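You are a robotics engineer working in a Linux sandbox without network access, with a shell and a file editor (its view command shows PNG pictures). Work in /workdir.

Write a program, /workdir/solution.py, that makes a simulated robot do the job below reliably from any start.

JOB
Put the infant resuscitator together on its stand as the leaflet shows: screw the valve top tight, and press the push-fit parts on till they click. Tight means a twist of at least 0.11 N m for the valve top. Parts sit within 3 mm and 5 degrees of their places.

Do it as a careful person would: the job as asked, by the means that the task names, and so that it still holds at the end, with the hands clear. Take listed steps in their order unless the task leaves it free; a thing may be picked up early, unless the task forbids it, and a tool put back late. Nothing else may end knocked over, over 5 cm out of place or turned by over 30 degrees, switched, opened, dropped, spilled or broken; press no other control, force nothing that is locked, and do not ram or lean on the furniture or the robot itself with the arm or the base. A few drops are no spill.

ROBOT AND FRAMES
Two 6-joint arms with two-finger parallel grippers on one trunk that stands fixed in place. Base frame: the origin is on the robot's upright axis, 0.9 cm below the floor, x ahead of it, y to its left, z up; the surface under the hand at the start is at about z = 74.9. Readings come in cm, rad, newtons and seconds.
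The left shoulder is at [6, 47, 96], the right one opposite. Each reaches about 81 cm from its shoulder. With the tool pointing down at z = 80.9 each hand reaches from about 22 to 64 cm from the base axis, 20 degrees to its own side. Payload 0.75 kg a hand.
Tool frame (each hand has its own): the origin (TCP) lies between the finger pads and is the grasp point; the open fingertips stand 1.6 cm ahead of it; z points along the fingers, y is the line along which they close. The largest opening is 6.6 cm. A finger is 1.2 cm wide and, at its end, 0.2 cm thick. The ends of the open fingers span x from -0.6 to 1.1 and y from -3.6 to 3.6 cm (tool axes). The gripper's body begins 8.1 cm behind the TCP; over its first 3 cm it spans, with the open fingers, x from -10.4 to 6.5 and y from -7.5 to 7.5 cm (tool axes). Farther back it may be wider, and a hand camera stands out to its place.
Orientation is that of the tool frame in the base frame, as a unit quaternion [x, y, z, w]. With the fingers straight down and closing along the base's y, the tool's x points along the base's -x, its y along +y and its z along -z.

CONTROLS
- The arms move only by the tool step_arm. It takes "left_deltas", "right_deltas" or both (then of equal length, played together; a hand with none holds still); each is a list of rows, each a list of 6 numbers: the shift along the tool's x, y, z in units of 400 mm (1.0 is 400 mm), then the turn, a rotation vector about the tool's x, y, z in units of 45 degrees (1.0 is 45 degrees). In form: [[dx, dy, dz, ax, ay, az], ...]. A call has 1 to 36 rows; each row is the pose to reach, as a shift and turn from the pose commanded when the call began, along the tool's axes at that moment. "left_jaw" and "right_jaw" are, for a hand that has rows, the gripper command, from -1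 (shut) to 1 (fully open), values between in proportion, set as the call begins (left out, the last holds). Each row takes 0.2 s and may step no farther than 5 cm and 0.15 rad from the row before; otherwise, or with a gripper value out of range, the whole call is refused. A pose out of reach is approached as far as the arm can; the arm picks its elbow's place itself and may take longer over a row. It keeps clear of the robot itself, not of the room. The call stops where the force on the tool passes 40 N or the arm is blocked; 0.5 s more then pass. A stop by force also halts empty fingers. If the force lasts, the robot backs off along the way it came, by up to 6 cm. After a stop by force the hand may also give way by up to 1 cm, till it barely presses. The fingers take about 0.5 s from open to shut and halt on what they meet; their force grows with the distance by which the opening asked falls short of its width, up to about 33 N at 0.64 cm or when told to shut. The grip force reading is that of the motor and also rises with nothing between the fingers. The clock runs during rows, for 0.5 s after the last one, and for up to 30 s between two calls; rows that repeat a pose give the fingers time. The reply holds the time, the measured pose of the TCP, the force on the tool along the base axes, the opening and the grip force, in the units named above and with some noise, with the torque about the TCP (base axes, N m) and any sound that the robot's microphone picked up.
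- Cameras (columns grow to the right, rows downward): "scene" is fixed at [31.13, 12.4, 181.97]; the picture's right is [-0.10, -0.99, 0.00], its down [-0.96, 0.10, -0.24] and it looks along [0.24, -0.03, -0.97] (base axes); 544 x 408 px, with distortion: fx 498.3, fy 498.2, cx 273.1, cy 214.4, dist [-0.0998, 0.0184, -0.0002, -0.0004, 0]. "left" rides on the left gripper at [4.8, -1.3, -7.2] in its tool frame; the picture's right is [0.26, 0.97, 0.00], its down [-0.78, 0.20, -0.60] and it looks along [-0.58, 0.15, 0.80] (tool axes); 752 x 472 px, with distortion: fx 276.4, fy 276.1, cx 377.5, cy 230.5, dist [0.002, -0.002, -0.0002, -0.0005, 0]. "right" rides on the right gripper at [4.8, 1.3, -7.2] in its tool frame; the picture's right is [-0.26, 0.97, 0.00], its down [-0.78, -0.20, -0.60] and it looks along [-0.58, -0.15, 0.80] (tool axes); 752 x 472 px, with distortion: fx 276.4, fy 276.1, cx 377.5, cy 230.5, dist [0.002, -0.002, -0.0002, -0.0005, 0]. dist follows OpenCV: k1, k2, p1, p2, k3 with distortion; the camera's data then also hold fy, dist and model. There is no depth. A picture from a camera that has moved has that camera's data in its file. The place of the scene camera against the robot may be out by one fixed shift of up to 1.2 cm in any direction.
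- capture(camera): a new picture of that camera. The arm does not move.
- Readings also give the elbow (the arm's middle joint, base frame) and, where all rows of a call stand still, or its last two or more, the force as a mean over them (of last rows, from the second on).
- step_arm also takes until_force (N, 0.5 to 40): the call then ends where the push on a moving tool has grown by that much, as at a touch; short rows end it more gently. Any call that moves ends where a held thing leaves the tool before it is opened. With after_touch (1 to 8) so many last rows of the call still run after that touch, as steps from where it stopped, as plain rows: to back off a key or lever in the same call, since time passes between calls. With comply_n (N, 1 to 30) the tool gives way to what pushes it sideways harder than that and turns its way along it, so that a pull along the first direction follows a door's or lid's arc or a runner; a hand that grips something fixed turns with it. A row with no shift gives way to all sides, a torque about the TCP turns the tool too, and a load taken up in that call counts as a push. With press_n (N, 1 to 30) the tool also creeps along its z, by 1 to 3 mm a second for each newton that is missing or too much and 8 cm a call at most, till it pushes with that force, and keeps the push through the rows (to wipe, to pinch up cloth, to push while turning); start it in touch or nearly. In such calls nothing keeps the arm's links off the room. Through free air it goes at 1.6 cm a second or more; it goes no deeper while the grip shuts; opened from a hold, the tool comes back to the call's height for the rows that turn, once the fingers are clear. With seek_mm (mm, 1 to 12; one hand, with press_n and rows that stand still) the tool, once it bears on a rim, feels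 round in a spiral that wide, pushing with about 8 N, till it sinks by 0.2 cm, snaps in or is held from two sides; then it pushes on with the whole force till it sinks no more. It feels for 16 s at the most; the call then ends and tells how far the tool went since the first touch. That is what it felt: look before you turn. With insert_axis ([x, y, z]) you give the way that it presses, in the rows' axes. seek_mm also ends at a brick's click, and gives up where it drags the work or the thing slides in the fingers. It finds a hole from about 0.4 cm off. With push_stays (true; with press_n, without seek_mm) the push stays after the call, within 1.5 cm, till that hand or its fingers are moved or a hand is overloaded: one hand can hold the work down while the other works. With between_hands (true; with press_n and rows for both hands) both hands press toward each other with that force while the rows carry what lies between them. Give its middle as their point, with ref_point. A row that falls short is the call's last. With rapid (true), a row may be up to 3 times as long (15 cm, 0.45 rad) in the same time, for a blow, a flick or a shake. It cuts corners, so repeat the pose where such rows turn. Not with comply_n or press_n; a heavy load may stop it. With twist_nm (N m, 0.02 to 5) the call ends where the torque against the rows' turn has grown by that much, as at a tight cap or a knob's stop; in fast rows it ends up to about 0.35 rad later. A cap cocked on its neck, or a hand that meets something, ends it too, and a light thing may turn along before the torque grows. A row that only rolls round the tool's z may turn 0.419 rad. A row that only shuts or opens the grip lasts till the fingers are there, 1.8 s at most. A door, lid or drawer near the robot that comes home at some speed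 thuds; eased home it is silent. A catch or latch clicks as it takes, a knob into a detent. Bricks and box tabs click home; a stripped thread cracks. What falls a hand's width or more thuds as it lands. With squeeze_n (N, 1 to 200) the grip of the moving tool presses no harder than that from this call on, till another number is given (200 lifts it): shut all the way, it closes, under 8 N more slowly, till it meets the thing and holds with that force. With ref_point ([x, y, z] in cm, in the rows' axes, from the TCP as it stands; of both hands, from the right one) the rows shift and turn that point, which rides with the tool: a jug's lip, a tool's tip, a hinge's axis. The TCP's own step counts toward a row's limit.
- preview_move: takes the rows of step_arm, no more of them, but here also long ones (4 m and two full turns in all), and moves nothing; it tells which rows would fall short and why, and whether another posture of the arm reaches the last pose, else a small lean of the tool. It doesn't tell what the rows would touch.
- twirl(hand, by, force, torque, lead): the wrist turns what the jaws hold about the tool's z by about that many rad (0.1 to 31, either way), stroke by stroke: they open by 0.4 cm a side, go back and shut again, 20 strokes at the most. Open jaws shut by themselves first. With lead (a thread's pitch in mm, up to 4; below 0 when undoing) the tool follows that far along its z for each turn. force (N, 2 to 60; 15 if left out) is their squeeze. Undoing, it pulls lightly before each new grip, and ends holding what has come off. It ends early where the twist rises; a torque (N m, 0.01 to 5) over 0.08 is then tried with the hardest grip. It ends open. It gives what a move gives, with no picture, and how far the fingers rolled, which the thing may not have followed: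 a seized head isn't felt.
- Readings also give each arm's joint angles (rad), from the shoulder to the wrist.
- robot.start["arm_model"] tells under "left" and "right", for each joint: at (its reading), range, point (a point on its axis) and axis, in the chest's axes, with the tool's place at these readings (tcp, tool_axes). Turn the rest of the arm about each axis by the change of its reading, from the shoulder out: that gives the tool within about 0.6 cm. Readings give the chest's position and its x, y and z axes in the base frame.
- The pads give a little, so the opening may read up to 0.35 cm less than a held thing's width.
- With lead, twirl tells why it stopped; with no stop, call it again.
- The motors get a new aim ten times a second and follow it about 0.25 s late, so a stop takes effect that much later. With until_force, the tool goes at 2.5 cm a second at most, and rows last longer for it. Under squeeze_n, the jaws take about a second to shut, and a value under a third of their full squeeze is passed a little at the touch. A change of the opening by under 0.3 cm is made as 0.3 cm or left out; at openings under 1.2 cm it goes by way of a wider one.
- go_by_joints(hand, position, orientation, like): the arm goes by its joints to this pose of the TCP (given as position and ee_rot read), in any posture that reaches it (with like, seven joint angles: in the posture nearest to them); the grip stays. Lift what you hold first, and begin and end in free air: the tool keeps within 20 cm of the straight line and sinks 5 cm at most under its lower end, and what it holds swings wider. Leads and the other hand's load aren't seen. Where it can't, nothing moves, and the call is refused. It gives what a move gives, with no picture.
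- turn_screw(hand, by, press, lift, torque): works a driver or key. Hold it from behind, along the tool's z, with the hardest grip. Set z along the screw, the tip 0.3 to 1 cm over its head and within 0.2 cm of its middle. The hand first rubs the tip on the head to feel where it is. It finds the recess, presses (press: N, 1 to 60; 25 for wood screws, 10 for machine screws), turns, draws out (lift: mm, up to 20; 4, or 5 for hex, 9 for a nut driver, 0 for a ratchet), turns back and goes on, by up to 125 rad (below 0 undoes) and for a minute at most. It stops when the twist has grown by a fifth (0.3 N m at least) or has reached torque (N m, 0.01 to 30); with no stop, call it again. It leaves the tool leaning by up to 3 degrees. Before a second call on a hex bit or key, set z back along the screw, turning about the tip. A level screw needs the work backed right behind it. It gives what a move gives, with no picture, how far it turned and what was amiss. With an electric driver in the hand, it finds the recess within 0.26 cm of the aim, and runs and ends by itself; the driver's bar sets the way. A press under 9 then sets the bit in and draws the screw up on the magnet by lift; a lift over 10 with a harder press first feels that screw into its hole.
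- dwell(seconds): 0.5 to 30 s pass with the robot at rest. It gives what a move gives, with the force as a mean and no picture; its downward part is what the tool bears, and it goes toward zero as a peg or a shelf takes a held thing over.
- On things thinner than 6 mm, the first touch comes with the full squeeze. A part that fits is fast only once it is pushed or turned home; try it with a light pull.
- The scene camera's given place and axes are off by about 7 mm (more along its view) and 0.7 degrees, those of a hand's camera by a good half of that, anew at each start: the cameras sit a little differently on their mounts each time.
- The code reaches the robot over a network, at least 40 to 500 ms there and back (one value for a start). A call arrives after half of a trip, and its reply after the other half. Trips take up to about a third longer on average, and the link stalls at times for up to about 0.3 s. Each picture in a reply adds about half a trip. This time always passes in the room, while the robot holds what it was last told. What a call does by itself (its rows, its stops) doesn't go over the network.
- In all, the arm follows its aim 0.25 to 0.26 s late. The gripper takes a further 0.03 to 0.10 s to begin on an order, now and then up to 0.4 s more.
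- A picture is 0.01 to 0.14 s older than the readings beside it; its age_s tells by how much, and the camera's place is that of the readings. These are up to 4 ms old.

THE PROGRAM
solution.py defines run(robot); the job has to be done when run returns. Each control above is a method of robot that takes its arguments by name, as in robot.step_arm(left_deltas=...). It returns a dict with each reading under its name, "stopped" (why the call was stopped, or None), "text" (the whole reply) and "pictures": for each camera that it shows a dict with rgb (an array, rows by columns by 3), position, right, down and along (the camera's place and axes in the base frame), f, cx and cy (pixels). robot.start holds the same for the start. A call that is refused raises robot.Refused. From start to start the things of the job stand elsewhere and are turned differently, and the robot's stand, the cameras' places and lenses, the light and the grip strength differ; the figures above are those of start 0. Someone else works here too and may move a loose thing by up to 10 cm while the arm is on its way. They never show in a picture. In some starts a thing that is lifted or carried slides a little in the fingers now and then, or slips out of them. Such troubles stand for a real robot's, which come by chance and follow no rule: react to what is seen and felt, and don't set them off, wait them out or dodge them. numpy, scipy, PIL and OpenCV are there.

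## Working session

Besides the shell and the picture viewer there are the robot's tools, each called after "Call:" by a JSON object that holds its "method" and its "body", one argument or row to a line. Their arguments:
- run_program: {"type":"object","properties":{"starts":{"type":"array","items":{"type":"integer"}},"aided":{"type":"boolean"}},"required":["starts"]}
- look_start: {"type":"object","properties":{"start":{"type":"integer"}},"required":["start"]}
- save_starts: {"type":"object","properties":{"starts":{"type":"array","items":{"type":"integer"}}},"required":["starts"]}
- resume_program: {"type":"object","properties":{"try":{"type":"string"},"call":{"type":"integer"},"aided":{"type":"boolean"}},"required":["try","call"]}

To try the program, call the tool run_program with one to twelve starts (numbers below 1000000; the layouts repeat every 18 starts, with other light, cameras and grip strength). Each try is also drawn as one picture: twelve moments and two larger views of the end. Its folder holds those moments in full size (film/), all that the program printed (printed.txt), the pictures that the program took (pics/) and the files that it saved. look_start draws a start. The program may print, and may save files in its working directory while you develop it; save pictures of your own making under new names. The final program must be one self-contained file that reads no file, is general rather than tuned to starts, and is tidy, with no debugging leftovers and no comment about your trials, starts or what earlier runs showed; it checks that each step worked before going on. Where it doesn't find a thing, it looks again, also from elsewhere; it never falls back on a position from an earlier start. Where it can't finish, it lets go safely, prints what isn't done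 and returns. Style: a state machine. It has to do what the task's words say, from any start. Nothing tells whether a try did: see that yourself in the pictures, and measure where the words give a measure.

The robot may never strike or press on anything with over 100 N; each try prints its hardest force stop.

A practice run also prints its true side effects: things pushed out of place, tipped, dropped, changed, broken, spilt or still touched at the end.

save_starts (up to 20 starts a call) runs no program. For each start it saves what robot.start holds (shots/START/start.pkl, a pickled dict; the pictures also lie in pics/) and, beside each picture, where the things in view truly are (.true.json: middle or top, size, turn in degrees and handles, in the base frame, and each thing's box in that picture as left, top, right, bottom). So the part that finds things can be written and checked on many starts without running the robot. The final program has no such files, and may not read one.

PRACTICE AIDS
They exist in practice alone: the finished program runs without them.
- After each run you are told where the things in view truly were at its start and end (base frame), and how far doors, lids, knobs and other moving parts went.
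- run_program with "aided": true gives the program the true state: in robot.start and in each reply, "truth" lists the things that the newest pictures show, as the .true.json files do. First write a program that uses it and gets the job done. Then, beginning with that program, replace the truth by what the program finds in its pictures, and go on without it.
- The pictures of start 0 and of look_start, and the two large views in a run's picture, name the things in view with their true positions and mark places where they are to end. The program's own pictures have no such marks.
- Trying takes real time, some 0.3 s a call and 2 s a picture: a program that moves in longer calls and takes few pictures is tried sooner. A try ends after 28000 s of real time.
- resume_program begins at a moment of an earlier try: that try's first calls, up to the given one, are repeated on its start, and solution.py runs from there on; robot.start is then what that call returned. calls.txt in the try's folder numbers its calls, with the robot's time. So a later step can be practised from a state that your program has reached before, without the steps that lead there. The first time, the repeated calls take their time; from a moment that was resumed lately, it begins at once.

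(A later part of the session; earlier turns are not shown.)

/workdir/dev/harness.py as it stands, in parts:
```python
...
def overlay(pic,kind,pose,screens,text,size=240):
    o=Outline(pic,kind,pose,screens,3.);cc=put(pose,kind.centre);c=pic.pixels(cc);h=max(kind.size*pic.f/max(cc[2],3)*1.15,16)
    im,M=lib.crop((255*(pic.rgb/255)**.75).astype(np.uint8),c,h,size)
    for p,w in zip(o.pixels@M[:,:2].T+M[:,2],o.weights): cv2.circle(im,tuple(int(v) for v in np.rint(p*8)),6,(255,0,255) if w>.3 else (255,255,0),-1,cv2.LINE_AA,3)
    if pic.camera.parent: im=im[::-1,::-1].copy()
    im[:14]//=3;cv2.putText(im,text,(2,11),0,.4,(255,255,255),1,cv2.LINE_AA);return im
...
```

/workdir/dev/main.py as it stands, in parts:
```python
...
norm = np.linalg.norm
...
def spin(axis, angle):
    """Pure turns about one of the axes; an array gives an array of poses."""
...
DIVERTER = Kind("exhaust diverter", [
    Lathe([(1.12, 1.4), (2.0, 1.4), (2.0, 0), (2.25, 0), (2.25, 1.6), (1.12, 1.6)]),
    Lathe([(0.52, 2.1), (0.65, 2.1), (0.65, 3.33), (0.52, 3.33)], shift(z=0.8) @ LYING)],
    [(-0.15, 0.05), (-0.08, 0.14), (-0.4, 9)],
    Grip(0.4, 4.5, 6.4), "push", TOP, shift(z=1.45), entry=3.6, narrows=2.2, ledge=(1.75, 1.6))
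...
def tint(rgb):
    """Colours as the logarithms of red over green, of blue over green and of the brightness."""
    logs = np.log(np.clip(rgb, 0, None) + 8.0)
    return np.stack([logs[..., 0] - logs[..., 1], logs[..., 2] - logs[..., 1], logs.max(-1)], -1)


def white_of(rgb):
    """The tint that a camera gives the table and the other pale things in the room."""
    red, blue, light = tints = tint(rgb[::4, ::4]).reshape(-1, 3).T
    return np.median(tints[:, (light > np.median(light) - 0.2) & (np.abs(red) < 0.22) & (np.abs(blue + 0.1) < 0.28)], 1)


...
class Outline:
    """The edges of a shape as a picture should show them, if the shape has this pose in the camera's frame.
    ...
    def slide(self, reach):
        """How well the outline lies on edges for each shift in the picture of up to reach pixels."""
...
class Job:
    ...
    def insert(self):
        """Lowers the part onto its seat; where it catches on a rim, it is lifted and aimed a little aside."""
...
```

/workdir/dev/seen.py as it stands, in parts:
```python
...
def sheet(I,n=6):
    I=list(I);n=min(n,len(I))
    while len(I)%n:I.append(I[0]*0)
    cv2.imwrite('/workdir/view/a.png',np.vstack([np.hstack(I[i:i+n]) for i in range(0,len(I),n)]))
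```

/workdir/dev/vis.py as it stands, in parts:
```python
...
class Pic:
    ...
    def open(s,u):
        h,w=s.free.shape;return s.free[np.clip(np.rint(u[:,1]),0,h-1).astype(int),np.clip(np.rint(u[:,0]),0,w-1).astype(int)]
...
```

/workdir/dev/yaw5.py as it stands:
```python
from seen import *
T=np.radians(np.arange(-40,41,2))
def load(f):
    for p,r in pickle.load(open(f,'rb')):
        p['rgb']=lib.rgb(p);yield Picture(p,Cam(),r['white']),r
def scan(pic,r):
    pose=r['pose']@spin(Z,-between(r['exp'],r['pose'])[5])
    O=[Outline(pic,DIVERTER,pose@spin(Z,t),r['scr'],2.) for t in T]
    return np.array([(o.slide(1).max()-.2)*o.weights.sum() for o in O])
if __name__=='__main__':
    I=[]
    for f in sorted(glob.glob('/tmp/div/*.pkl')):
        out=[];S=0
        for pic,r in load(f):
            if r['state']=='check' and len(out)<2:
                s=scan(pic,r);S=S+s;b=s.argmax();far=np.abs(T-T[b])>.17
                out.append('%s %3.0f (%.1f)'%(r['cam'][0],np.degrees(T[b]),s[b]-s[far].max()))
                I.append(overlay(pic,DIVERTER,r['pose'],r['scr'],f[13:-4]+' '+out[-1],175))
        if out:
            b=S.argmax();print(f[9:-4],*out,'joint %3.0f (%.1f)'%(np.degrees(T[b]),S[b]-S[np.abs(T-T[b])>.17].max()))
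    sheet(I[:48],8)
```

View /workdir/view/a.png

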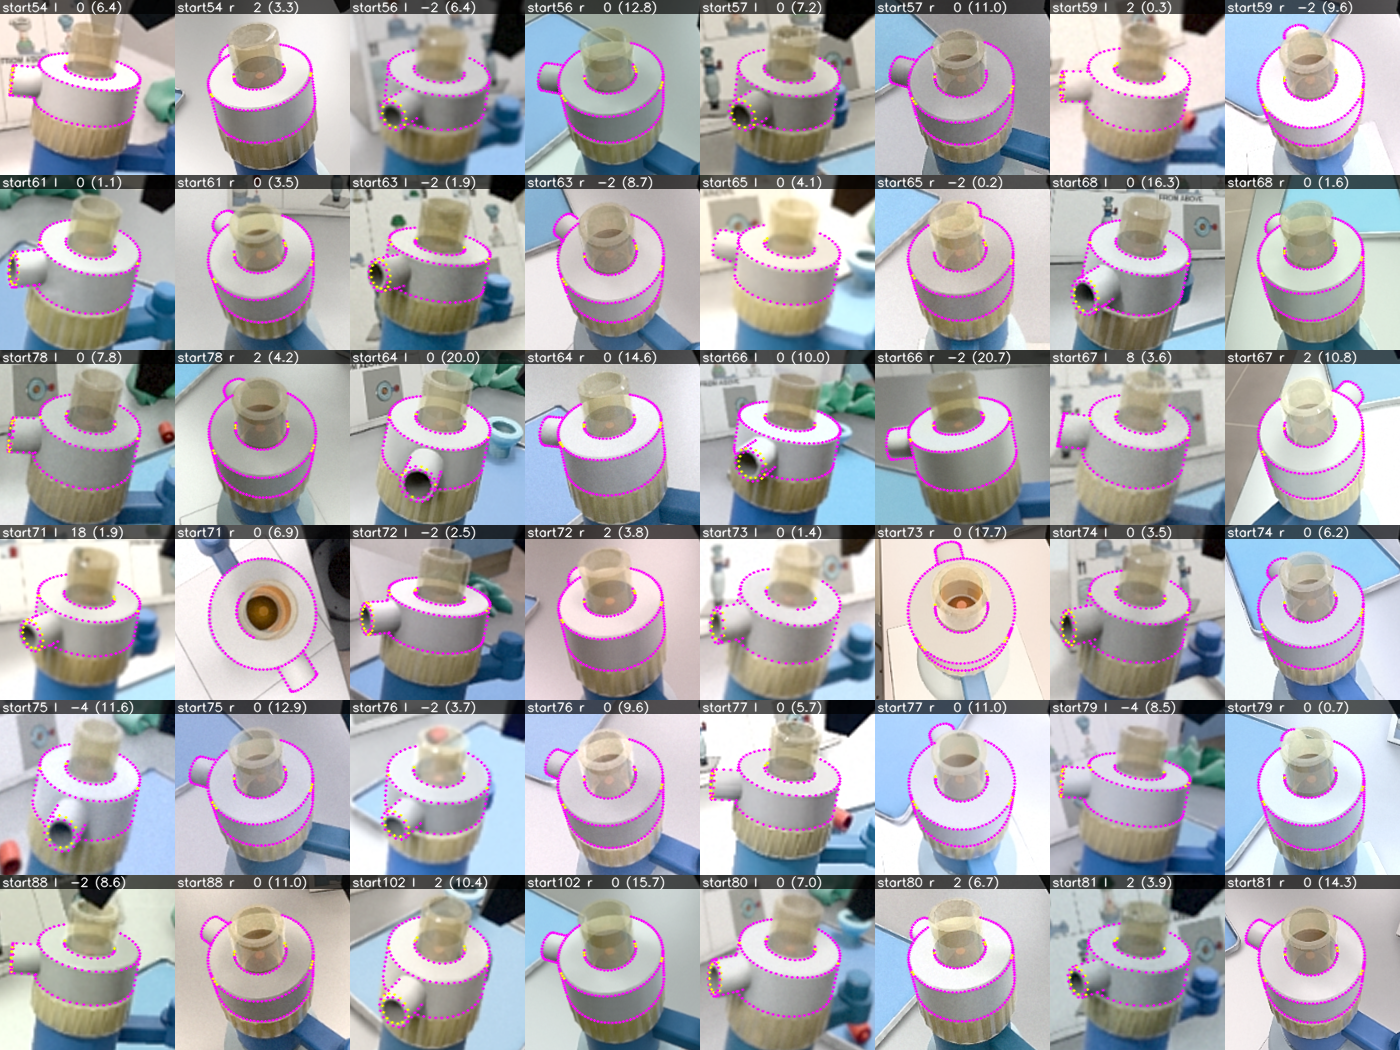

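```bash
cd /workdir/dev; cat > yaw6.py <<'E'
from yaw5 import *
I=[]
for f in sorted(glob.glob('/tmp/div/03[235]*.pkl')):
    R=[(p,r) for p,r in load(f) if r['held']]
    out=[]
    for (p,r),(p2,r2) in zip(R,R[1:]):
        own=norm(r2['pose'][:3,3])<12.5
        if r['cam']!=r2['cam'] and own and r2['n']==r['n']+1:
            # both scans relative to the expectation in the second picture
            a=[Outline(p,DIVERTER,r['pose']@spin(Z,t),r['scr'],2.) for t in T];a=np.array([(o.slide(1).max()-.2)*o.weights.sum() for o in a])
            b=scan(p2,r2);S=a+b;k=S.argmax()
            out.append('%3.0f/%3.0f=%3.0f(%4.1f)'%(np.degrees(T[a.argmax()]),np.degrees(T[b.argmax()]),np.degrees(T[k]),S[k]-S[np.abs(T-T[k])>.17].max()))
            if len(out)==1:I+=[overlay(p,DIVERTER,r['pose'],r['scr'],f[13:-4],175),overlay(p2,DIVERTER,r2['pose'],r2['scr'],out[0],175)]
    print(f[9:-4],' | '.join(out[:5]))
sheet(I[:48],8)
E
time OMP_NUM_THREADS=1 python yaw6.py
```

```text
032_start64  -4/ -6= -4(23.0) |  -4/ -6= -4(17.1) |  -2/ 34= -2(27.3) |   0/ 24=  0(21.8)
032_start66  -2/ 30= -2(15.2) |   0/  6=  0( 5.9) |   0/  4=  0(19.1) |  -4/ -2= -4(17.5) |  -2/  0= -2(13.1)
032_start67   2/ 12= 10( 4.9) |   8/ 10=  8(13.5) |  10/ 10= 10(10.1) |   8/ 10= 10(11.5) |   0/  2=  2(19.5)
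032_start71  -4/ -2= -2(11.5) |   0/  0=  0(15.5) |  -4/  0=  0(11.5) |  20/  0=  0( 3.2)
032_start72  -4/  0=  0(14.4) |  -2/  0=  0(19.0) |   0/  0=  0(17.7) |   0/  0=  0(11.5)
032_start73  -8/ -2= -2(31.1) | -28/  0=  0(25.5) |   0/  0=  0(29.9) |   0/  0=  0(22.0)
032_start74 -30/  0=  0(11.9) |   0/  0=  0(19.3) |   0/  0=  0(11.1) |  -2/  0=  0(11.1)
032_start75  -6/ -4= -4(14.8) |  -6/ -4= -4(14.9) |  -6/ -6= -6(10.9) |  -6/ -6= -6(13.3)
032_start76   0/ -2=  0( 7.3) |  -2/  0=  0(10.6) |   0/  0=  0(13.5) | -26/  0=  0( 7.9)
032_start77  -6/  0=  0(15.0) |   0/  0=  0(16.4) |  -6/  0=  0(18.6) |   0/-34=  0( 7.8)
032_start79   4/  0=  0(15.5) | -10/  0=  0(12.5) |  -2/  0=  0(18.0) |  -2/-30= -2( 3.4)
032_start88   0/  4=  4( 5.1) |  -4/  0=  0( 7.0) |  -4/  0=  0( 6.3) |  -4/  0=  0( 9.7)
033_start102   0/  0=  0(11.6) |   0/  0=  0(14.2) |   0/  0=  0(18.3) |   0/  0=  0(16.8)
033_start80 -28/  0=  0(11.4) |  -2/  0=  0(18.9) |   0/  0=  0(22.0) |   0/  0=  0(16.2)
033_start81   2/  0=  0(11.3) |   2/  0=  0(16.8) |   0/  0=  0(12.0) |   0/  0=  0(13.7)
033_start82   2/ -2= -2( 0.7) |   0/-16= -2( 5.3) |  -2/ 12= -2( 6.2) |  -2/ 12= -2( 6.6)
033_start83  -4/ -4= -4( 8.9) |   0/ -4= -4( 5.8) |  -4/ -4= -4( 8.2) |  -2/ -2= -2( 6.8)
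033_start84 
033_start85   2/  0=  0(16.0) |  -2/  0=  0(11.8) |   0/  0=  0(15.4) |   0/  0=  0(14.9)
033_start86   0/  0=  0(22.6) |   0/  0=  0(22.9) |   0/  0=  0(21.9) |  -2/ 32= -2(11.8)
033_start87   0/  0=  0(15.8) |   2/  0=  0(13.4) |   0/  0=  0(15.1) |   0/  0=  0(15.9)
033_start89   2/  0=  0(24.5) |   2/  0=  0(23.9) |  -2/  0=  0(24.3) |  -2/  0=  0(21.7)
033_start90  -2/  0=  0(17.6) |   0/  0=  0(16.2) |   0/  0=  0(18.8) |   0/  0=  0( 6.2)
033_start95  -4/  0=  0(20.3) |  -4/  0=  0(22.3) |  -4/  0=  0(21.6) |  -6/  2= -6( 2.3)
035_start100  10/ -6= 10( 0.8) |  18/ -6= -4( 0.7) |  -2/ -2= -2( 8.7) |  -2/  0= -2(10.1)
035_start101  -2/ 30= -2( 7.0) |  -2/ -4= -4( 7.0) |   0/ -4=  0( 9.1) |   0/  0=  0( 9.8)
035_start105   0/  0=  0(25.1) |  -4/  0=  0(17.2) |   0/  0=  0(23.1) |   0/  0=  0(19.1)
035_start120   0/ -2= -2( 9.7) |  -2/ -2= -2(12.2) |   0/ -2=  0(13.9) |  -2/  0=  0(10.8)
035_start91   0/  0=  0(13.4) |   0/  0=  0(18.3) |   0/  0=  0(28.0) | -24/  0=  0( 3.4)
035_start92  -2/  0=  0( 8.4) |   0/  0=  0( 5.5) |   0/  0=  0(28.2) |  -2/  0=  0(15.4)
035_start93  -2/  0=  0( 6.4) |  -2/  0=  0( 9.3) |  -2/  0=  0( 9.8) |   0/-12=  0( 2.5)
035_start94   4/  2=  2(21.0) |   2/  2=  2(23.2) |   2/  0=  2(24.0) |   2/  0=  0(23.3)
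035_start96   4/  0=  0(24.4) |   0/  0=  0(25.0) |  -6/  0=  0(23.6) |   0/ 40=  0( 8.6)
035_start97  -6/  0=  0(13.1) |   2/  0=  0(14.9) |  -6/  0=  0(15.6) |  -6/  0=  0( 5.5)
035_start98   0/  0=  0(22.5) |   0/  0=  0(23.7) |   0/  0=  0(18.9) |   2/  0=  0(18.3)
035_start99  -2/  0=  0(16.6) |   0/  0=  0(18.5) |  -2/  0=  0(16.6) |   0/  0=  0(17.9)
real	1m2.238s
user	1m1.574s
sys	0m0.448s
```

View /workdir/view/a.png

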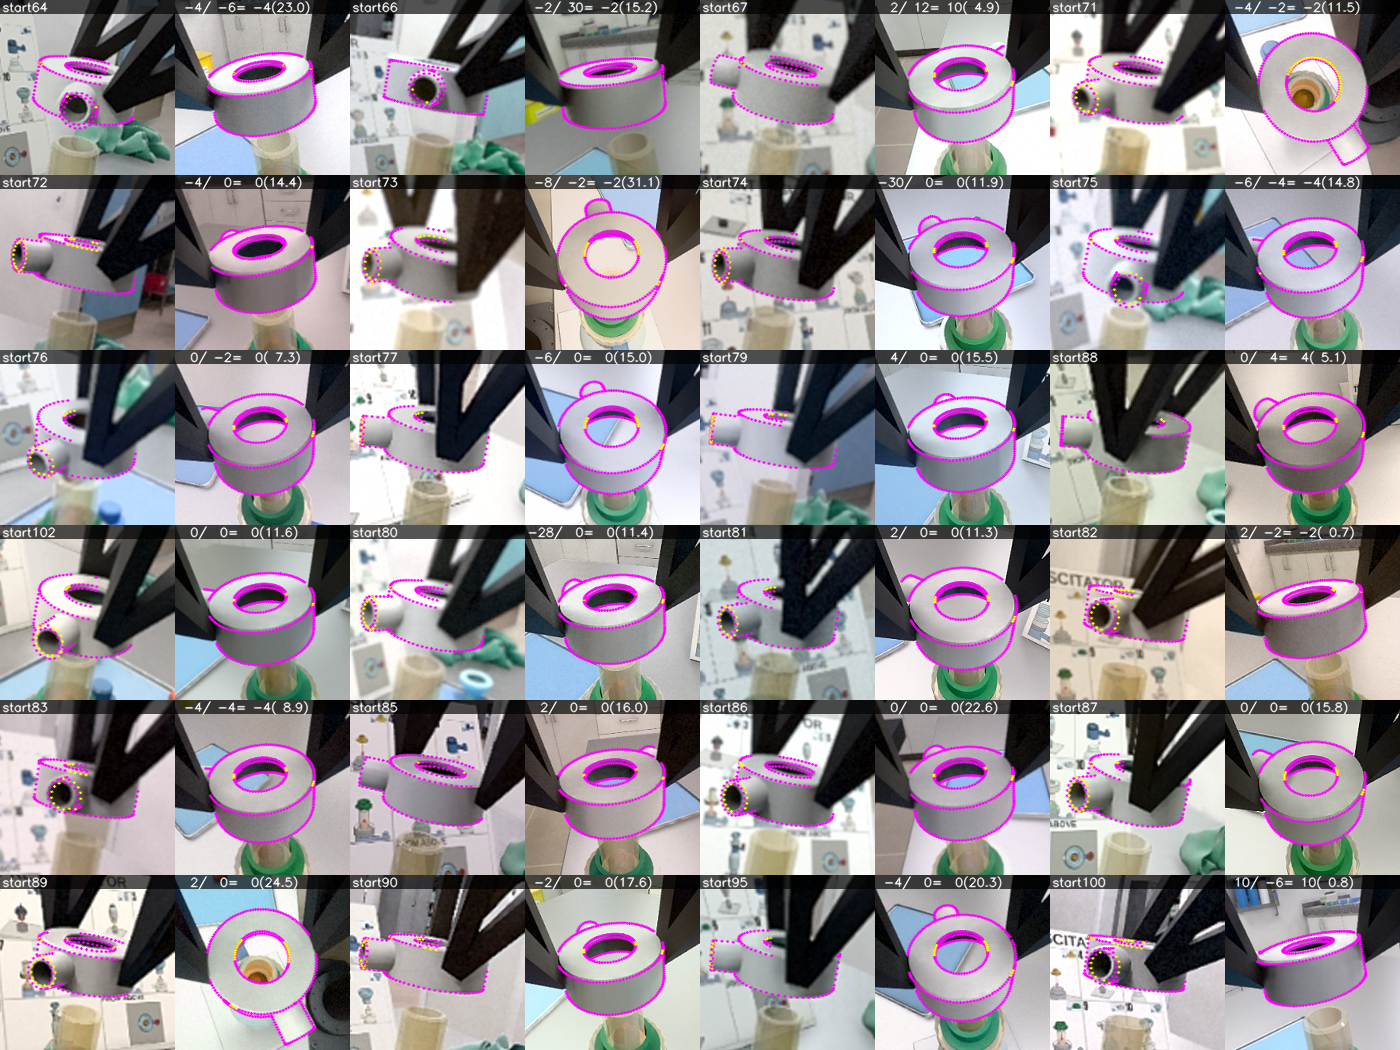

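```bash
cd /workdir; cat src/d_estimate.py; cat dev/ed.py; cat dev/sim.py | head -90
```

```text
# ---------------------------------------------------------------------------------------------
# Where things truly are: one least-squares estimate over the arms' errors and the things' poses
# ---------------------------------------------------------------------------------------------

PLAY = np.array([1.2, 1.5, 1.5, 2.0, 2.0, 3.0]) / 1000         # what is left unexplained of a joint's angle


class Unknown:
    """Six numbers that are being estimated."""

    def __init__(self):
        self.value = np.zeros(6)


def locate(chain):
    """The pose at the end of a chain of links, and how each unknown on the way moves it."""
    pose, effects = np.eye(4), []
    for link in chain:
        pose = link.carry(pose, effects)
    return pose, effects


@dataclass
class Offset:
    """A link that is known but for a small change between its two halves."""
    before: np.ndarray
    unknown: Unknown
    after: np.ndarray

    def carry(self, pose, effects):
        pose = pose @ self.before
        moved = pose @ change(self.unknown.value)
        pose[:3, 3] = moved[:3, 3]
        effects.append((self.unknown, adjoint(pose)))
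        return moved @ self.after


@dataclass
class Posture:
    """The link from the base to a tool: the angles read, plus unknown errors, each times a factor."""
    arm: Arm
    q: np.ndarray
    errors: list

    def error(self):
        return sum(unknown.value * factor for unknown, factor in self.errors)

    def carry(self, pose, effects):
        q = self.q + self.error()
        rates = self.arm.rates(q, np.zeros(3))
        effects += [(unknown, rates * factor) for unknown, factor in self.errors]
        return pose @ self.arm.fk(q)


@dataclass
class Sighting:
    """A thing seen from a camera: root @ (change from pose) should equal target."""
    camera: tuple
    thing: tuple
    pose: np.ndarray
    root: np.ndarray
    target: np.ndarray


class Estimate:
    """Solves for all unknowns from the latest sightings; older ones are folded into a Gaussian prior."""
    KEPT = 24

    def __init__(self):
        self.slots, self.current, self.sightings = {}, {}, []
        self.info, self.pull, self.covariance = np.zeros((0, 0)), np.zeros(0), np.zeros((0, 0))

    def new(self, owner, spread, carry_over=0.0):
        """A fresh unknown, which takes the place of the owner's last one and may take after it."""
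        unknown, size = Unknown(), len(self.pull)
        self.slots[unknown] = slice(size, size + 6)
        self.info, self.pull = np.pad(self.info, (0, 6)), np.pad(self.pull, (0, 6))
        follows = np.zeros((6, size))
        if carry_over:
            follows[:, self.slots[self.current[owner]]] = carry_over * np.eye(6)
            unknown.value = carry_over * self.current[owner].value
        variance = np.square(spread) * (1 - carry_over ** 2)
        rows = np.hstack([-follows, np.eye(6)])
        self.info += rows.T / variance @ rows
        shared = follows @ self.covariance
        self.covariance = np.block([[self.covariance, shared.T], [shared, shared @ follows.T + np.diag(variance)]])
        self.current[owner] = unknown
        return unknown

    def relative(self, camera, thing):
        """A thing's pose in a camera's frame, and how all unknowns change it, in the thing's axes."""
        (eye, moves_eye), (pose, moves_thing) = locate(camera), locate(thing)
        rates = np.zeros((6, len(self.pull)))
        for sign, effects in ((-1, moves_eye), (1, moves_thing)):
            for unknown, effect in effects:
                rates[:, self.slots[unknown]] += sign * effect
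        return inv(eye) @ pose, adjoint(inv(pose)) @ rates

    def equations(self, sightings):
        values = np.concatenate([unknown.value for unknown in self.slots])
        rows, right = [], []
        for sighting in sightings:
            pose, rates = self.relative(sighting.camera, sighting.thing)
            miss = sighting.target - sighting.root @ between(sighting.pose, pose)
            trust = 1.0 if sighting is self.fresh else (1 + miss @ miss / 16) ** -0.5
            rows.append(trust * sighting.root @ rates)
            right.append(trust * miss + rows[-1] @ values)
        rows = np.vstack(rows)
        return self.info + rows.T @ rows, self.pull + rows.T @ np.concatenate(right)

    def add(self, sighting):
        self.sightings.append(sighting)
        for self.fresh in (sighting, None):
            info, pull = self.equations(self.sightings)
            values = np.linalg.solve(info, pull)
            for unknown, slot in self.slots.items():
                unknown.value = values[slot]
        self.covariance = np.linalg.inv(info)

    def tidy(self):
        """Folds old sightings into the prior and drops the unknowns that nothing refers to any more."""
        if len(self.sightings) <= self.KEPT:
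            return
        self.info, self.pull = self.equations(self.sightings[:-self.KEPT])
        self.sightings = self.sightings[-self.KEPT:]
        used = set(self.current.values())
        for sighting in self.sightings:
            used.update(unknown for unknown, _ in locate(sighting.camera)[1] + locate(sighting.thing)[1])
        keep = np.repeat([unknown in used for unknown in self.slots], 6)
        passed_on = np.linalg.solve(self.info[~keep][:, ~keep], self.info[~keep][:, keep]).T
        self.pull = self.pull[keep] - passed_on @ self.pull[~keep]
        self.info = self.info[keep][:, keep] - passed_on @ self.info[~keep][:, keep]
        self.covariance = self.covariance[keep][:, keep]
        alive = [unknown for unknown in self.slots if unknown in used]
        self.slots = {unknown: slice(6 * i, 6 * i + 6) for i, unknown in enumerate(alive)}


class Thing:
    """Something with an estimated pose on a parent: the table, a tool or another thing."""

    def __init__(self, estimate, kind, parent, pose, spread):
        self.estimate, self.kind = estimate, kind
        self.settle(parent, pose, spread)

    def settle(self, parent, pose, spread):
        """Takes it to be at this pose on the parent, give or take the spread along the parent's axes."""
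        pivot = shift(*put(pose, self.kind.centre if self.kind else np.zeros(3)))
        self.parent, self.link = parent, Offset(pivot, self.estimate.new(self, spread), inv(pivot) @ pose)

    def loosen(self, spread, parent=None):
        """It may have moved by about so much, and may now ride on something else."""
        parent = parent or self.parent
        self.settle(parent, self.pose_on(parent), spread)

    def chain(self):
        return (self.parent.chain() if self.parent else ()) + (self.link,)

    @property
    def pose(self):
        return locate(self.chain())[0]

    @property
    def centre(self):
        return put(self.pose, self.kind.centre)

    def pose_on(self, other):
        return inv(other.pose) @ self.pose


class Tool:
    """An arm's true tool frame: the joints have fixed offsets, flex under weight, backlash and play."""

    def __init__(self, estimate, arm):
        self.estimate, self.arm = estimate, arm
        self.offsets = estimate.new((arm.side, "offsets"), [0.015, 0.015, 0.015, 0.035, 0.035, 0.035])
        self.flex = estimate.new((arm.side, "flex"), np.full(6, 0.005))
        self.backlash = estimate.new((arm.side, "backlash"), np.full(6, 0.0015))
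        self.play, self.play_at = estimate.new(self, PLAY), arm.q

    def posture(self, q):
        weight = -self.arm.rates(q, put(self.arm.fk(q), [-2, 0, -11]))[2] / [1, 40, 30, 9, 9, 2]
        return Posture(self.arm, q, [(self.offsets, 1), (self.flex, weight), (self.backlash, self.arm.way),
                                     (self.play, self.nearness(q))])

    def nearness(self, q):
        return np.exp(-np.abs(q - self.play_at).max() / 0.3)

    def renew_play(self):
        if np.abs(self.arm.q - self.play_at).max() > 0.0015:
            self.play = self.estimate.new(self, PLAY, 0.93 * self.nearness(self.arm.q))
            self.play_at = self.arm.q

    def chain(self):
        return (self.posture(self.arm.q),)

    @property
    def pose(self):
        return locate(self.chain())[0]

    @property
    def q(self):
        return self.arm.q + self.posture(self.arm.q).error()

    def as_read(self, q):
        """What the joints will read when they truly stand at q."""
        return q - self.posture(q - self.offsets.value).error()
import re,glob
def sub(old,new,count=1):
    F=[f for f in glob.glob('/workdir/src/?_*.py')+['/workdir/dev/harness.py'] if old in open(f).read()]
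    assert len(F)==1,(F,old);s=open(F[0]).read();assert count==0 or s.count(old)==count,(s.count(old),old);open(F[0],'w').write(s.replace(old,new))
def fn(file,name,new):
    "replace a def (with its decorators) in src/<file>_*.py"
    f=glob.glob(f'/workdir/src/{file}_*.py')[0];L=open(f).read().split('\n')
    I=[i for i,l in enumerate(L) if re.match(rf'\s*(def|class) {name}\b',l)];assert len(I)==1,(name,I)
    i=I[0];ind=len(L[i])-len(L[i].lstrip());j=i+1
    while j<len(L) and (not L[j].strip() or len(L[j])-len(L[j].lstrip())>ind):j+=1
    if new.strip():
        while not L[j-1].strip():j-=1
    while L[i-1].strip().startswith('@'):i-=1
    open(f,'w').write('\n'.join(L[:i]+(new.strip('\n').split('\n') if new.strip() else [])+L[j:]))
"sim.py 'layouts' 'seeds' [v]: the state machine on a kinematic stand-in; seed>0 moves parts, seed>=100 also tips them"
import sys;sys.path.insert(0,'/workdir/dev')
import os,main,lib,pickle,time,traceback,multiprocessing as mp
from main import *
np.set_printoptions(precision=2,suppress=True,linewidth=220)
KINDS={k.name:k for k in vars(main).values() if isinstance(k,Kind)}
S=pickle.load(open('/workdir/runs/026_start36/log.pkl','rb'))[3]
for p in S['pictures'].values():p['rgb']=lib.rgb(p).astype(np.float32)
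V='v' in sys.argv
class G:pass
main.dbg=lambda *a:(a[0] is not None and isinstance(a[0],str) and a[0]=='way' and G.notes.append('way%s:%s'%(a[1:],G.state)),V and print('    dbg',*a));main.truth=lambda k:''
main.print=lambda *a:(G.out.append(a[0]),V and print(*a))
class R:
    start=S;Refused=KeyError
    def __init__(s):s.k=Link(s);s.o=dict(S,pictures={});s.n=0
    def capture(s,camera):return dict(pictures={camera:S['pictures'][camera]})
    def go_by_joints(s,hand,**kw):
        for a in s.k.arms:
            if a.side==hand:a.aim=a.q+a.sag(a.q)
        return dict(s.o)
    def dwell(s,**kw):return dict(s.o)
    def step_arm(s,**kw):
        s.n+=1;j=G.job;heard=''
        for a in s.k.arms:
            T=a.fk(a.aim);last=T
            for r in kw.get(a.side+'_deltas',[]):
                P=T@change(np.array(r)*np.repeat([40,np.pi/4],3));d=between(last,P);last=P;assert norm(d[:3])<5 and norm(d[3:])<.15,d
                a.aim=a.ik(P,a.aim);a.q=np.clip(a.q,a.aim-a.sag(a.aim)-FRICTION,a.aim-a.sag(a.aim)+FRICTION)
                if G.pressing:a.q=G.pressing[a.side]
            if a.side+'_jaw' in kw:
                g=(kw[a.side+'_jaw']+1)*3.3
                s.o[a.side+'_finger_gap']=g or {'hold_body':4,'squeeze_home':3.9,'pull_stand':.5,'square_up':2}.get(G.state) or (lambda g:g.width-g.give)(j.grip if G.state=='pick' else j.kind.grip);s.o[a.side+'_grasp_force']=30*(not g)
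            s.o[a.side+'_joint angles']=np.insert(a.q*a.mirror,2,0);s.o[a.side+'_position']=a.fk(a.q)[:3,3]
            s.o[a.side+'_torque']=[0,0,.3*(j.tries['stroke',5]>1)]
        if G.state=='screw':j.part.settle(j.things[BODY],j.seat,[.03]*6)
        if G.pressing and j.kind.fit=='push' and G.state in('press_home','squeeze_home'):heard='snap'
        return dict(s.o,heard=heard)
_press=Hand.press
def press(s,*a):G.pressing={x.side:x.q.copy() for x in G.r.k.arms};_press(s,*a);G.pressing=None
Hand.press=press
def measure(w,pic,thing,strict=False):
    pose=inv(pic.pose)@thing.pose
    if put(pose,thing.kind.centre)[2]<2:return Fit(pose)
    o=Outline(pic,thing.kind,pose,w.screens(pic,thing),2.);return Fit(pose,.7*(o.enough and o.share>.15),o.share)
World.measure=measure;World.measure_above=World.mind_knob=lambda *a:False
Job.sees=lambda s,hand,thing,*o:s.world.measure(hand.look(),thing).seen
def new(s,owner,spread,c=0):s.current[owner]=u=Unknown();return u
Estimate.new=new
def find_all(s,parts):
    for k in parts:
        if k not in s.world.things:s.world.note(k,G.poses[k],.1)
Search.find_all=find_all;Search.find_stand=lambda s:None
_post=Space.postures
def postures(s,poses,gap,*way):
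    G.plan=(s,poses,gap,way);return _post(s,poses,gap,*way)
Space.postures=postures
def why():
    s,poses,gap,way=G.plan;a=s.hand.arm;best=[]
    for wr in(900,-900):
        q=a.ik(poses,np.array([0,0,0,0,wr,0]));Q=np.array([q]+[a.ik(p,q) for p in way]);ok=(np.minimum(Q-a.low,a.high-Q).min((0,2))>0)&(abs(q[:,3])<2)
        if ok.any():
            c=s.clearance(Q[:,ok],gap)
            for i in c.min(0).argsort()[-int(os.environ.get("N",2)):]:
                q=Q[:,ok][c[:,i].argmin(),i];C,R=s.hand.balls(q,gap,s.load);d,k=s.cloud.query(C);b=(np.minimum(d,C[:,2]-s.world.floor(C))-R).argmin()
                print('   why',s.hand.side,ok.sum(),c[:,i],'ball',put(inv(a.fk(q)),C[b]),'at',s.cloud.data[k[b]],'q',q,'lean %.0f'%np.degrees(np.pi-lean(a.fk(q))))
def one(a):
    i,seed=a;G.out=[];G.pressing=None;G.r=r=R();G.job=j=Job(r);w=j.world;G.state='survey';t0=time.process_time()
    things,w.edge,table=pickle.load(open(f'/workdir/dev/lay/{i}.pkl','rb'));w.table.settle(None,table,0)
    for n,p in things:w.note(KINDS[n],p,.1)
    rng=np.random.default_rng(a)
    for k in LEAFLET_ORDER if seed else []:
        p=w.things[k].pose;c=w.things[k].centre;w.forget(k);cloud=cKDTree(np.vstack([put(t.pose,np.vstack(t.kind.skins[t.kind is TRAY:]))[:,:2] for t in w.everything]))
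        for _ in range(30):
            P=shift(*spin(Z,rng.uniform(0,7))[:2,0]*rng.uniform(0,10))@shift(*c)@spin(Z,rng.uniform(0,7))@shift(*-c)@p;cc=put(P,k.centre)
            if seed>=100:R_=k.rests[rng.integers(len(k.rests))];P=shift(*cc[:2],w.floor(cc))@R_[rng.integers(len(R_))]
            if w.floor(cc)==w.floor(c) and w.inland(cc)>5 and cloud.query(put(P,k.skin)[:,:2])[0].min()>1.2:p=P;break
        w.note(k,p,.1)
    G.poses={k:t.pose for k,t in w.things.items()}
    for h in j.hands:h.arm.follow([h.rest])
    state=j.calibrate;G.notes=notes=[]
    try:
        while state:
            G.state=state.__name__;k=j.kind
            if V:print(G.state,k and k.name,j.hand.side,j.hand.q)
            if G.state=='put_down':notes.append('pd:'+k.name[-4:])
            if G.state=='recover':
                notes.append('[%s%s]'%(G.out[-1],' %s %s lean %.0f'%(k.name[-4:],j.part.centre[:2].round(),np.degrees(lean(j.part.pose))) if j.part else ''))
                if 'why' in sys.argv and j.tries['recover',len(j.to_do)]==1:why()
                if j.tries['recover',len(j.to_do)]>1:
                    if not k:break
```

```bash
cd /workdir; for f in runs/03[0235]_start*/log.txt; do awk -v f=$f '/STATE/{on=($3=="press_home"); if(on) printf "\n%s %s %s: ", substr(f,6,13), $4, $5} on&&/ line /{l=$NF; n++} on&&/dbg press/{printf "lean %s lines %d %s", l, n, $0; n=-2} on&&/heard|PRINT/{printf " <%s>", $NF}' $f; done | cut -c1-170 | sort -k2,3 | head -70; sed -n '415,440p' runs/036_start200/calls.txt | tr '\n' ';'
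```

```text
030_start62/l bag t:  <snap']>lean 15 lines 2 309    dbg press 19 [-0.02  0.04  0.  ] [-4.4, 6.9, 16.5]
030_start70/l bag t:  <snap']>lean 25 lines 2 252    dbg press 22 [-0.12  0.16 -0.07] [-1.5, 2.4, 22.3]
030_start78/l bag t:  <snap']>lean 40 lines 5 319    dbg press 22 [-0.   -0.01  0.  ] [-5.0, 6.5, 22.1]
033_start85/l bag t:  <snap']>lean 40 lines 3 296    dbg press 25 [ 0.05 -0.01 -0.01] [5.8, -9.5, 29.1]
033_start90/l bag t:  <snap']>lean 15 lines 3 300    dbg press 19 [ 0.02 -0.09 -0.12] [5.4, -6.0, 23.1]
035_start100/ bag t:  <snap']>lean 15 lines 4 263    dbg press 31 [-0.23  0.43 -0.12] [-1.3, 2.0, 22.5]
035_start101/ bag t:  <snap']>lean 30 lines 3 309    dbg press 19 [ 0.04  0.04 -0.05] [-6.0, 9.1, 19.9]
035_start120/ bag t:  <snap']>lean 15 lines 3 265    dbg press 19 [-0.04  0.17 -0.09] [-2.5, 4.9, 17.2]
035_start92/l bag t:  <snap']>lean 25 lines 2 239    dbg press 16 [-0.05  0.03 -0.02] [-4.9, 4.8, 14.5]
035_start99/l bag t:  <snap']>lean 25 lines 3 246    dbg press 19 [-0.02  0.06 -0.03] [1.6, -1.5, 19.3]
030_start56/l exhaust diverter:  <snap']>lean 20 lines 5 705    dbg press 25 [-0.06 -0.29  0.01] [1.3, 2.6, 17.2]
030_start57/l exhaust diverter:  <snap']>lean 15 lines 3 704    dbg press 22 [ 0.06 -0.06 -0.06] [6.5, 7.6, 27.5]
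030_start61/l exhaust diverter:  <snap']>lean 20 lines 2 788    dbg press 22 [ 0.04 -0.03 -0.07] [1.1, 1.1, 23.2]
030_start68/l exhaust diverter:  <snap']>lean 25 lines 2 644    dbg press 16 [-0.04  0.02 -0.07] [5.3, 7.0, 21.0]
032_start67/l exhaust diverter:  <snap']>lean 20 lines 2 745    dbg press 22 [ 0.01 -0.05 -0.06] [-1.0, -1.0, 22.4]
032_start76/l exhaust diverter:  <snap']>lean 15 lines 3 649    dbg press 28 [-0.14 -0.36 -0.09] [-7.2, -7.8, 13.0]
032_start79/l exhaust diverter:  <snap']>lean 25 lines 4 732    dbg press 28 [-0.31 -0.24 -0.03] [5.3, 8.8, 23.9]
032_start88/l exhaust diverter:  <snap']>lean 15 lines 3 684    dbg press 28 [-0.18 -0.29 -0.05] [6.5, 6.8, 23.1]
033_start81/l exhaust diverter:  <snap']>lean 15 lines 3 722    dbg press 19 [-0.01  0.01 -0.04] [1.7, 2.6, 23.2]
033_start86/l exhaust diverter:  <snap']>lean 25 lines 2 691    dbg press 25 [-0.06 -0.28  0.02] [-2.8, -1.8, 14.6]
033_start87/l exhaust diverter:  <snap']>lean 15 lines 3 794    dbg press 22 [-0.23 -0.26 -0.03] [-4.6, -5.8, 10.8]
033_start95/l exhaust diverter:  <snap']>lean 15 lines 5 684    dbg press 19 [-0.08 -0.22  0.  ] [3.8, 6.6, 23.4]
035_start100/ exhaust diverter:  <snap']>lean 25 lines 2 676    dbg press 28 [-0.17 -0.26 -0.02] [-0.7, 1.5, 19.1]
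035_start94/l exhaust diverter:  <snap']>lean 20 lines 2 674    dbg press 28 [-0.1  -0.14 -0.02] [7.5, 10.5, 25.4]
035_start99/l exhaust diverter:  <snap']>lean 15 lines 3 666    dbg press 16 [0.06 0.09 0.03] [6.1, 7.7, 19.2]
030_start54/l face mask:  <snap']>lean 35 lines 2 716    dbg press 25 [-0.12 -0.19 -0.07] [6.2, 9.7, 21.4]
030_start57/l face mask:  <snap']>lean 20 lines 2 776    dbg press 28 [-0.12 -0.27 -0.09] [6.4, 8.5, 23.1]
030_start59/l face mask:  <snap']>lean 15 lines 2 706    dbg press 22 [ 0.   -0.28 -0.19] [4.2, 5.2, 17.9]
030_start68/l face mask:  <snap']>lean 25 lines 3 722    dbg press 25 [-0.11 -0.14 -0.12] [5.4, 7.3, 22.0]
032_start75/l face mask:  <snap']>lean 20 lines 2 802    dbg press 28 [-0.18 -0.24 -0.12] [5.4, 6.6, 22.5]
032_start88/l face mask:  <snap']>lean 20 lines 2 763    dbg press 31 [-0.25 -0.15 -0.11] [8.6, 10.5, 29.7]
033_start81/l face mask:  <snap']>lean 20 lines 2 794    dbg press 28 [-0.32 -0.23 -0.09] [3.9, 4.4, 23.5]
035_start101/ face mask:  <snap']>lean 20 lines 2 787    dbg press 22 [-0.36 -0.35 -0.1 ] [6.4, 6.1, 18.4]
035_start92/l face mask:  <snap']>lean 20 lines 3 756    dbg press 25 [-0.28 -0.44 -0.11] [4.2, 4.7, 20.7]
035_start93/l face mask:  <snap']>lean 20 lines 4 844    dbg press 25 [-0.1  -0.34 -0.15] [-2.3, -3.1, 12.1]
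030_start62/l membrane ring: lean 25 lines 2 654    dbg press 6 [-0.1  -0.23 -1.84] [16.9, 22.7, 5.1]
030_start69/l membrane ring: lean 20 lines 2 783    dbg press 6 [-0.16 -0.14 -0.98] [1.1, 2.5, 5.1]
030_start69/l membrane ring: lean 21 lines 3 772    dbg press 6 [-0.23 -0.19  0.08] [5.0, 8.1, 4.3]
030_start61/l pressure limiter: lean 15 lines 2 969    dbg press 34 [-0.33 -0.48 -0.03] [-1.7, -2.4, -0.9]
030_start61/l pressure limiter: lean 15 lines 2 991    dbg press 34 [-0.13 -0.22  0.03] [-1.5, -2.0, -1.0]
030_start61/l pressure limiter: lean 15 lines 3 1013    dbg press 31 [-0.19 -0.17  0.01] [-1.7, -2.8, -0.3]
030_start61/l pressure limiter: lean 15 lines 6 1045    dbg press 34 [-0.02 -0.03  0.01] [-0.8, -1.4, -0.7]
032_start67/l pressure limiter:  <snap']>lean 10 lines 2 913    dbg press 19 [-0.04 -0.15 -0.01] [-2.0, -2.9, 23.1]
032_start71/l pressure limiter:  <snap']>lean 16 lines 3 908    dbg press 19 [ 0.29 -0.35  0.02] [6.2, 3.2, 24.9]
032_start75/l pressure limiter:  <snap']>lean 10 lines 3 877    dbg press 19 [ 0.49 -0.71 -0.29] [-0.5, -3.4, 18.9]
032_start79/l pressure limiter:  <snap']>lean 15 lines 2 878    dbg press 19 [ 0.13 -0.16 -0.04] [0.8, 2.4, 21.2]
033_start81/l pressure limiter:  <snap']>lean 20 lines 4 870    dbg press 22 [ 0.23 -0.27 -0.03] [1.7, -0.2, 26.3]
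033_start83/l pressure limiter:  <pop']>lean 16 lines 4 823    dbg press 22 [ 1.63 -1.91 -0.72] [5.1, -3.2, 19.3] <thud']>
033_start87/l pressure limiter:  <pop']>lean 11 lines 5 942    dbg press 31 [ 1.61 -2.07 -0.72] [1.7, -8.6, 30.3] <thud']>
035_start91/l valve body:  <snap']>lean 31 lines 3 328    dbg press 16 [ 0.01  0.08 -0.06] [-1.6, 2.0, 16.0]
035_start92/l valve body:  <snap']>lean 26 lines 2 321    dbg press 22 [-0.01  0.17 -0.04] [2.9, -5.2, 26.5]
035_start93/l valve body:  <snap']>lean 25 lines 2 376    dbg press 19 [-0.15  0.16 -0.1 ] [-5.6, 8.5, 18.3]
035_start97/l valve body:  <snap']>lean 20 lines 6 526    dbg press 16 [-0.06  0.14 -0.06] [3.1, -5.0, 21.8]
035_start98/l valve body:  <snap']>lean 9 lines 4 311    dbg press 22 [ 0.02 -0.02 -0.24] [-5.2, 6.3, 16.6]
415 887.6 s capture;416 892.0 s step_arm;417 892.2 s capture;418 894.6 s step_arm;419 894.9 s capture;420 897.5 s step_arm;421 897.7 s capture;422 901.6 s step_arm;423 901.8 s capture;424 905.4 s step_arm;425 935.6 s capture;426 936.0 s capture;427 941.8 s step_arm;428 946.3 s step_arm;429 946.6 s capture;430 947.4 s capture;431 949.2 s go_by_joints;432 950.1 s go_by_joints;433 954.7 s step_arm;434 959.0 s step_arm;435 963.7 s step_arm;436 968.3 s step_arm;437 968.5 s capture;438 973.3 s step_arm;439 977.8 s step_arm;440 978.1 s capture;
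```

```bash
cd /workdir; grep -n go_by runs/036_start202/calls.txt | tr '\n' ' '; grep -n go_by runs/036_start203/calls.txt | tr '\n' ' '; echo; grep -n go_by runs/036_start205/calls.txt | tr '\n' ' '; echo; grep -n go_by runs/036_start206/calls.txt | tr '\n' ' '; echo;  grep -n go_by runs/036_start210/calls.txt | tr '\n' ' '; echo;  grep -n go_by runs/036_start211/calls.txt | tr '\n' ' '; ls runs/036_start202/pics | head; cat runs/036_start202/pics/000_left.json
```

```text
1:1 1.4 s go_by_joints 4:4 10.7 s go_by_joints 305:305 667.9 s go_by_joints 306:306 668.8 s go_by_joints 320:320 709.9 s go_by_joints 321:321 710.9 s go_by_joints 1:1 0.9 s go_by_joints 5:5 13.4 s go_by_joints 137:137 341.5 s go_by_joints 138:138 342.3 s go_by_joints 139:139 343.1 s go_by_joints 202:202 538.6 s go_by_joints 203:203 539.4 s go_by_joints 224:224 600.5 s go_by_joints 225:225 601.3 s go_by_joints 
1:1 0.9 s go_by_joints 4:4 9.6 s go_by_joints 137:137 362.4 s go_by_joints 138:138 363.4 s go_by_joints 
1:1 0.8 s go_by_joints 5:5 10.8 s go_by_joints 576:576 1074.9 s go_by_joints 580:580 1086.5 s go_by_joints 581:581 1087.3 s go_by_joints 
1:1 0.8 s go_by_joints 4:4 7.7 s go_by_joints 93:93 258.7 s go_by_joints 94:94 259.5 s go_by_joints 95:95 260.3 s go_by_joints 
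1:1 0.8 s go_by_joints 5:5 12.1 s go_by_joints 31:31 71.6 s go_by_joints 32:32 72.4 s go_by_joints 88:88 238.4 s go_by_joints 000_left.json
000_left.png
000_right.json
000_right.png
000_scene.json
000_scene.png
002_left.json
002_left.png
006_right.json
006_right.png
{"position": [27.32, 13.37, 110.77], "right": [-0.2537, 0.9671, 0.0162], "down": [0.7821, 0.1952, 0.5918], "along": [0.5693, 0.1627, -0.8059], "f": 276.4, "cx": 377.5, "cy": 230.5, "fy": 276.1, "dist": [0.002, -0.002, -0.0002, -0.0005, 0], "model": "radial", "age_s": 0.117}
```

View /workdir/runs/036_start202/film.png

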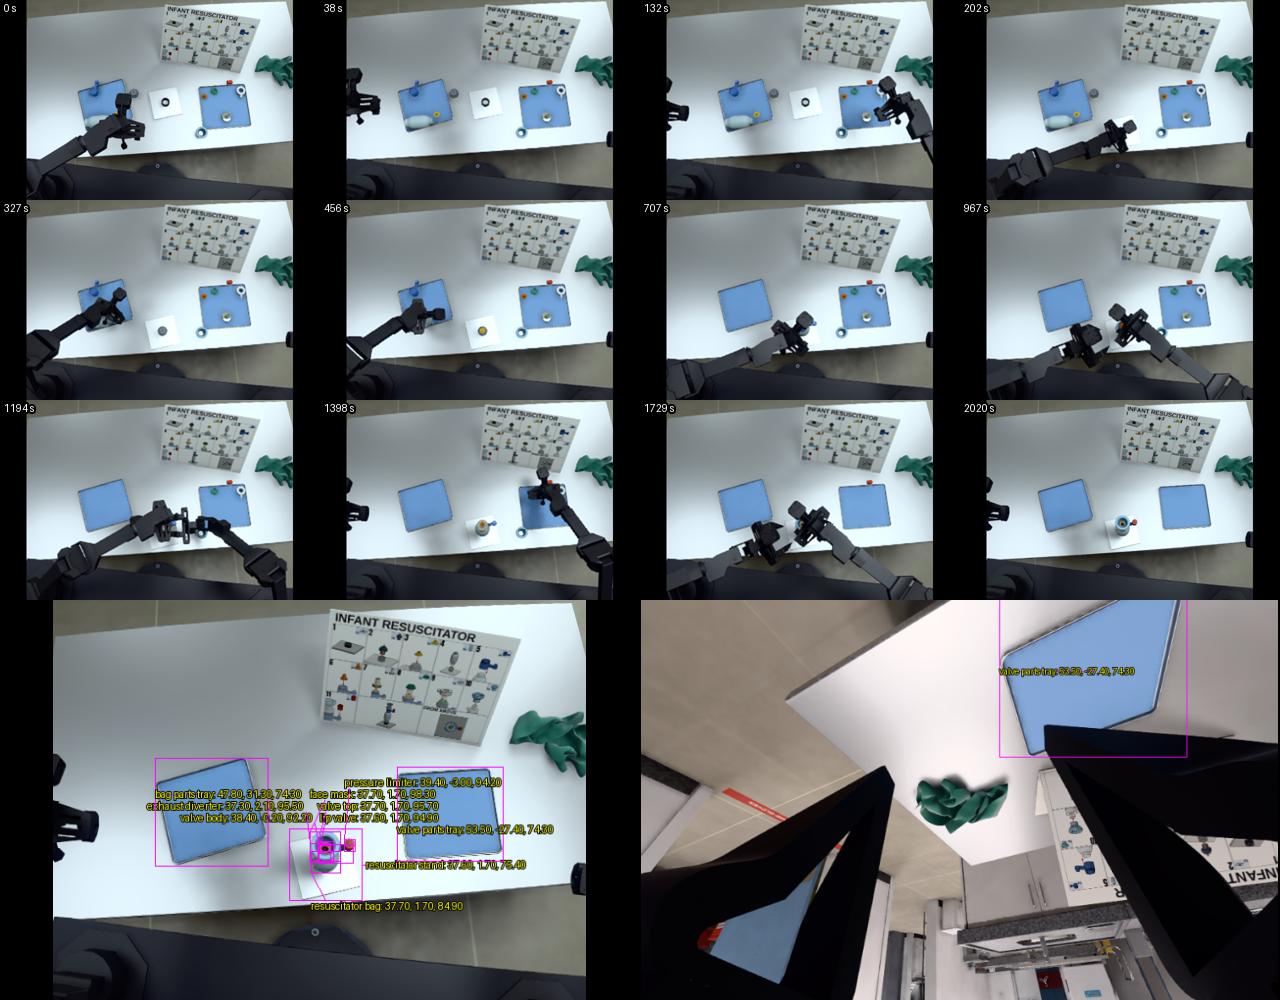

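```bash
cd /workdir/dev; python crops.py 036_start202 290 345 37.7 1.7 92.5 6 30 200; cat > /tmp/t.py <<'E'
import sys;sys.path.insert(0,'/workdir/dev')
from main import *
import glob,json,os
np.set_printoptions(precision=2,suppress=True)
run='036_start202'
W={c:white_of(cv2.imread(f'/workdir/runs/{run}/pics/000_{c}.png')[...,::-1].astype(np.float32)) for c in('left','right')}
print(W)
for f in sorted(glob.glob(f'/workdir/runs/{run}/pics/*.png')):
    n,c=os.path.basename(f)[:-4].split('_')
    if not 290<=int(n)<=345 or c=='scene':continue
    im=cv2.imread(f)[...,::-1].astype(np.float32);d=json.load(open(f[:-3]+'json'))
    P=np.array([37.7,1.7,92.5])-d['position'];x,y,z=(P@d[k] for k in('right','down','along'))
    if z<3 or norm(P)>30:continue
    u,v=d['cx']+d['f']*x/z,d['cy']+d['f']*y/z;h=3*d['f']/z
    t=(tint(im[max(int(v-h),0):int(v+h),max(int(u-h),0):int(u+h)])-W[c]).reshape(-1,3)
    m=t[(t[:,0]<-.2)&(t[:,1]>.15)]
    if len(m):print(n,c,np.percentile(m,[20,50,80],axis=0).T.ravel(),white_of(im)-W[c])
E
python /tmp/t.py
```

```text
16
{'left': array([-0.06, -0.01,  5.2 ], dtype=float32), 'right': array([ 0.08, -0.09,  5.26], dtype=float32)}
305 left [-0.79 -0.61 -0.38  0.36  0.43  0.47 -0.62 -0.35 -0.21] [ 0.01 -0.    0.06]
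306 right [-0.82 -0.7  -0.52  0.54  0.58  0.61 -0.97 -0.68 -0.5 ] [-0.03  0.08 -0.05]
307 left [-0.79 -0.6  -0.38  0.36  0.43  0.47 -0.54 -0.28 -0.13] [ 0.01 -0.    0.14]
308 right [-0.83 -0.7  -0.52  0.54  0.58  0.61 -0.96 -0.67 -0.49] [-0.03  0.08 -0.03]
309 left [-0.8  -0.61 -0.38  0.36  0.43  0.47 -0.66 -0.39 -0.24] [ 0.01 -0.01  0.03]
311 right [-0.87 -0.72 -0.58  0.55  0.59  0.62 -0.96 -0.73 -0.49] [-0.03  0.08 -0.04]
312 left [-0.83 -0.6  -0.38  0.37  0.43  0.48 -0.75 -0.41 -0.22] [ 0.01 -0.    0.06]
319 left [-0.86 -0.59 -0.36  0.36  0.43  0.5  -1.05 -0.51 -0.28] [ 0.01 -0.   -0.01]
320 right [-0.87 -0.68 -0.43  0.48  0.58  0.61 -0.91 -0.67 -0.42] [-0.03  0.08  0.04]
321 left [-0.86 -0.59 -0.36  0.36  0.43  0.5  -1.   -0.47 -0.23] [ 0.01 -0.    0.04]
325 left [-0.86 -0.58 -0.34  0.35  0.43  0.5  -1.   -0.42 -0.15] [ 0.01 -0.    0.1 ]
326 right [-0.88 -0.69 -0.51  0.53  0.58  0.62 -0.95 -0.68 -0.46] [-0.03  0.08 -0.04]
327 left [-0.86 -0.57 -0.34  0.35  0.43  0.5  -1.11 -0.53 -0.26] [ 0.01 -0.   -0.01]
338 right [-0.87 -0.71 -0.56  0.54  0.58  0.61 -0.8  -0.55 -0.35] [-0.03  0.08  0.01]
339 left [-0.64 -0.32 -0.24  0.27  0.32  0.43 -0.49 -0.16  0.15] [ 0.01 -0.    0.04]
343 left [-0.57 -0.28 -0.23  0.28  0.31  0.43 -0.38  0.01  0.24] [ 0.01 -0.01  0.03]
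```

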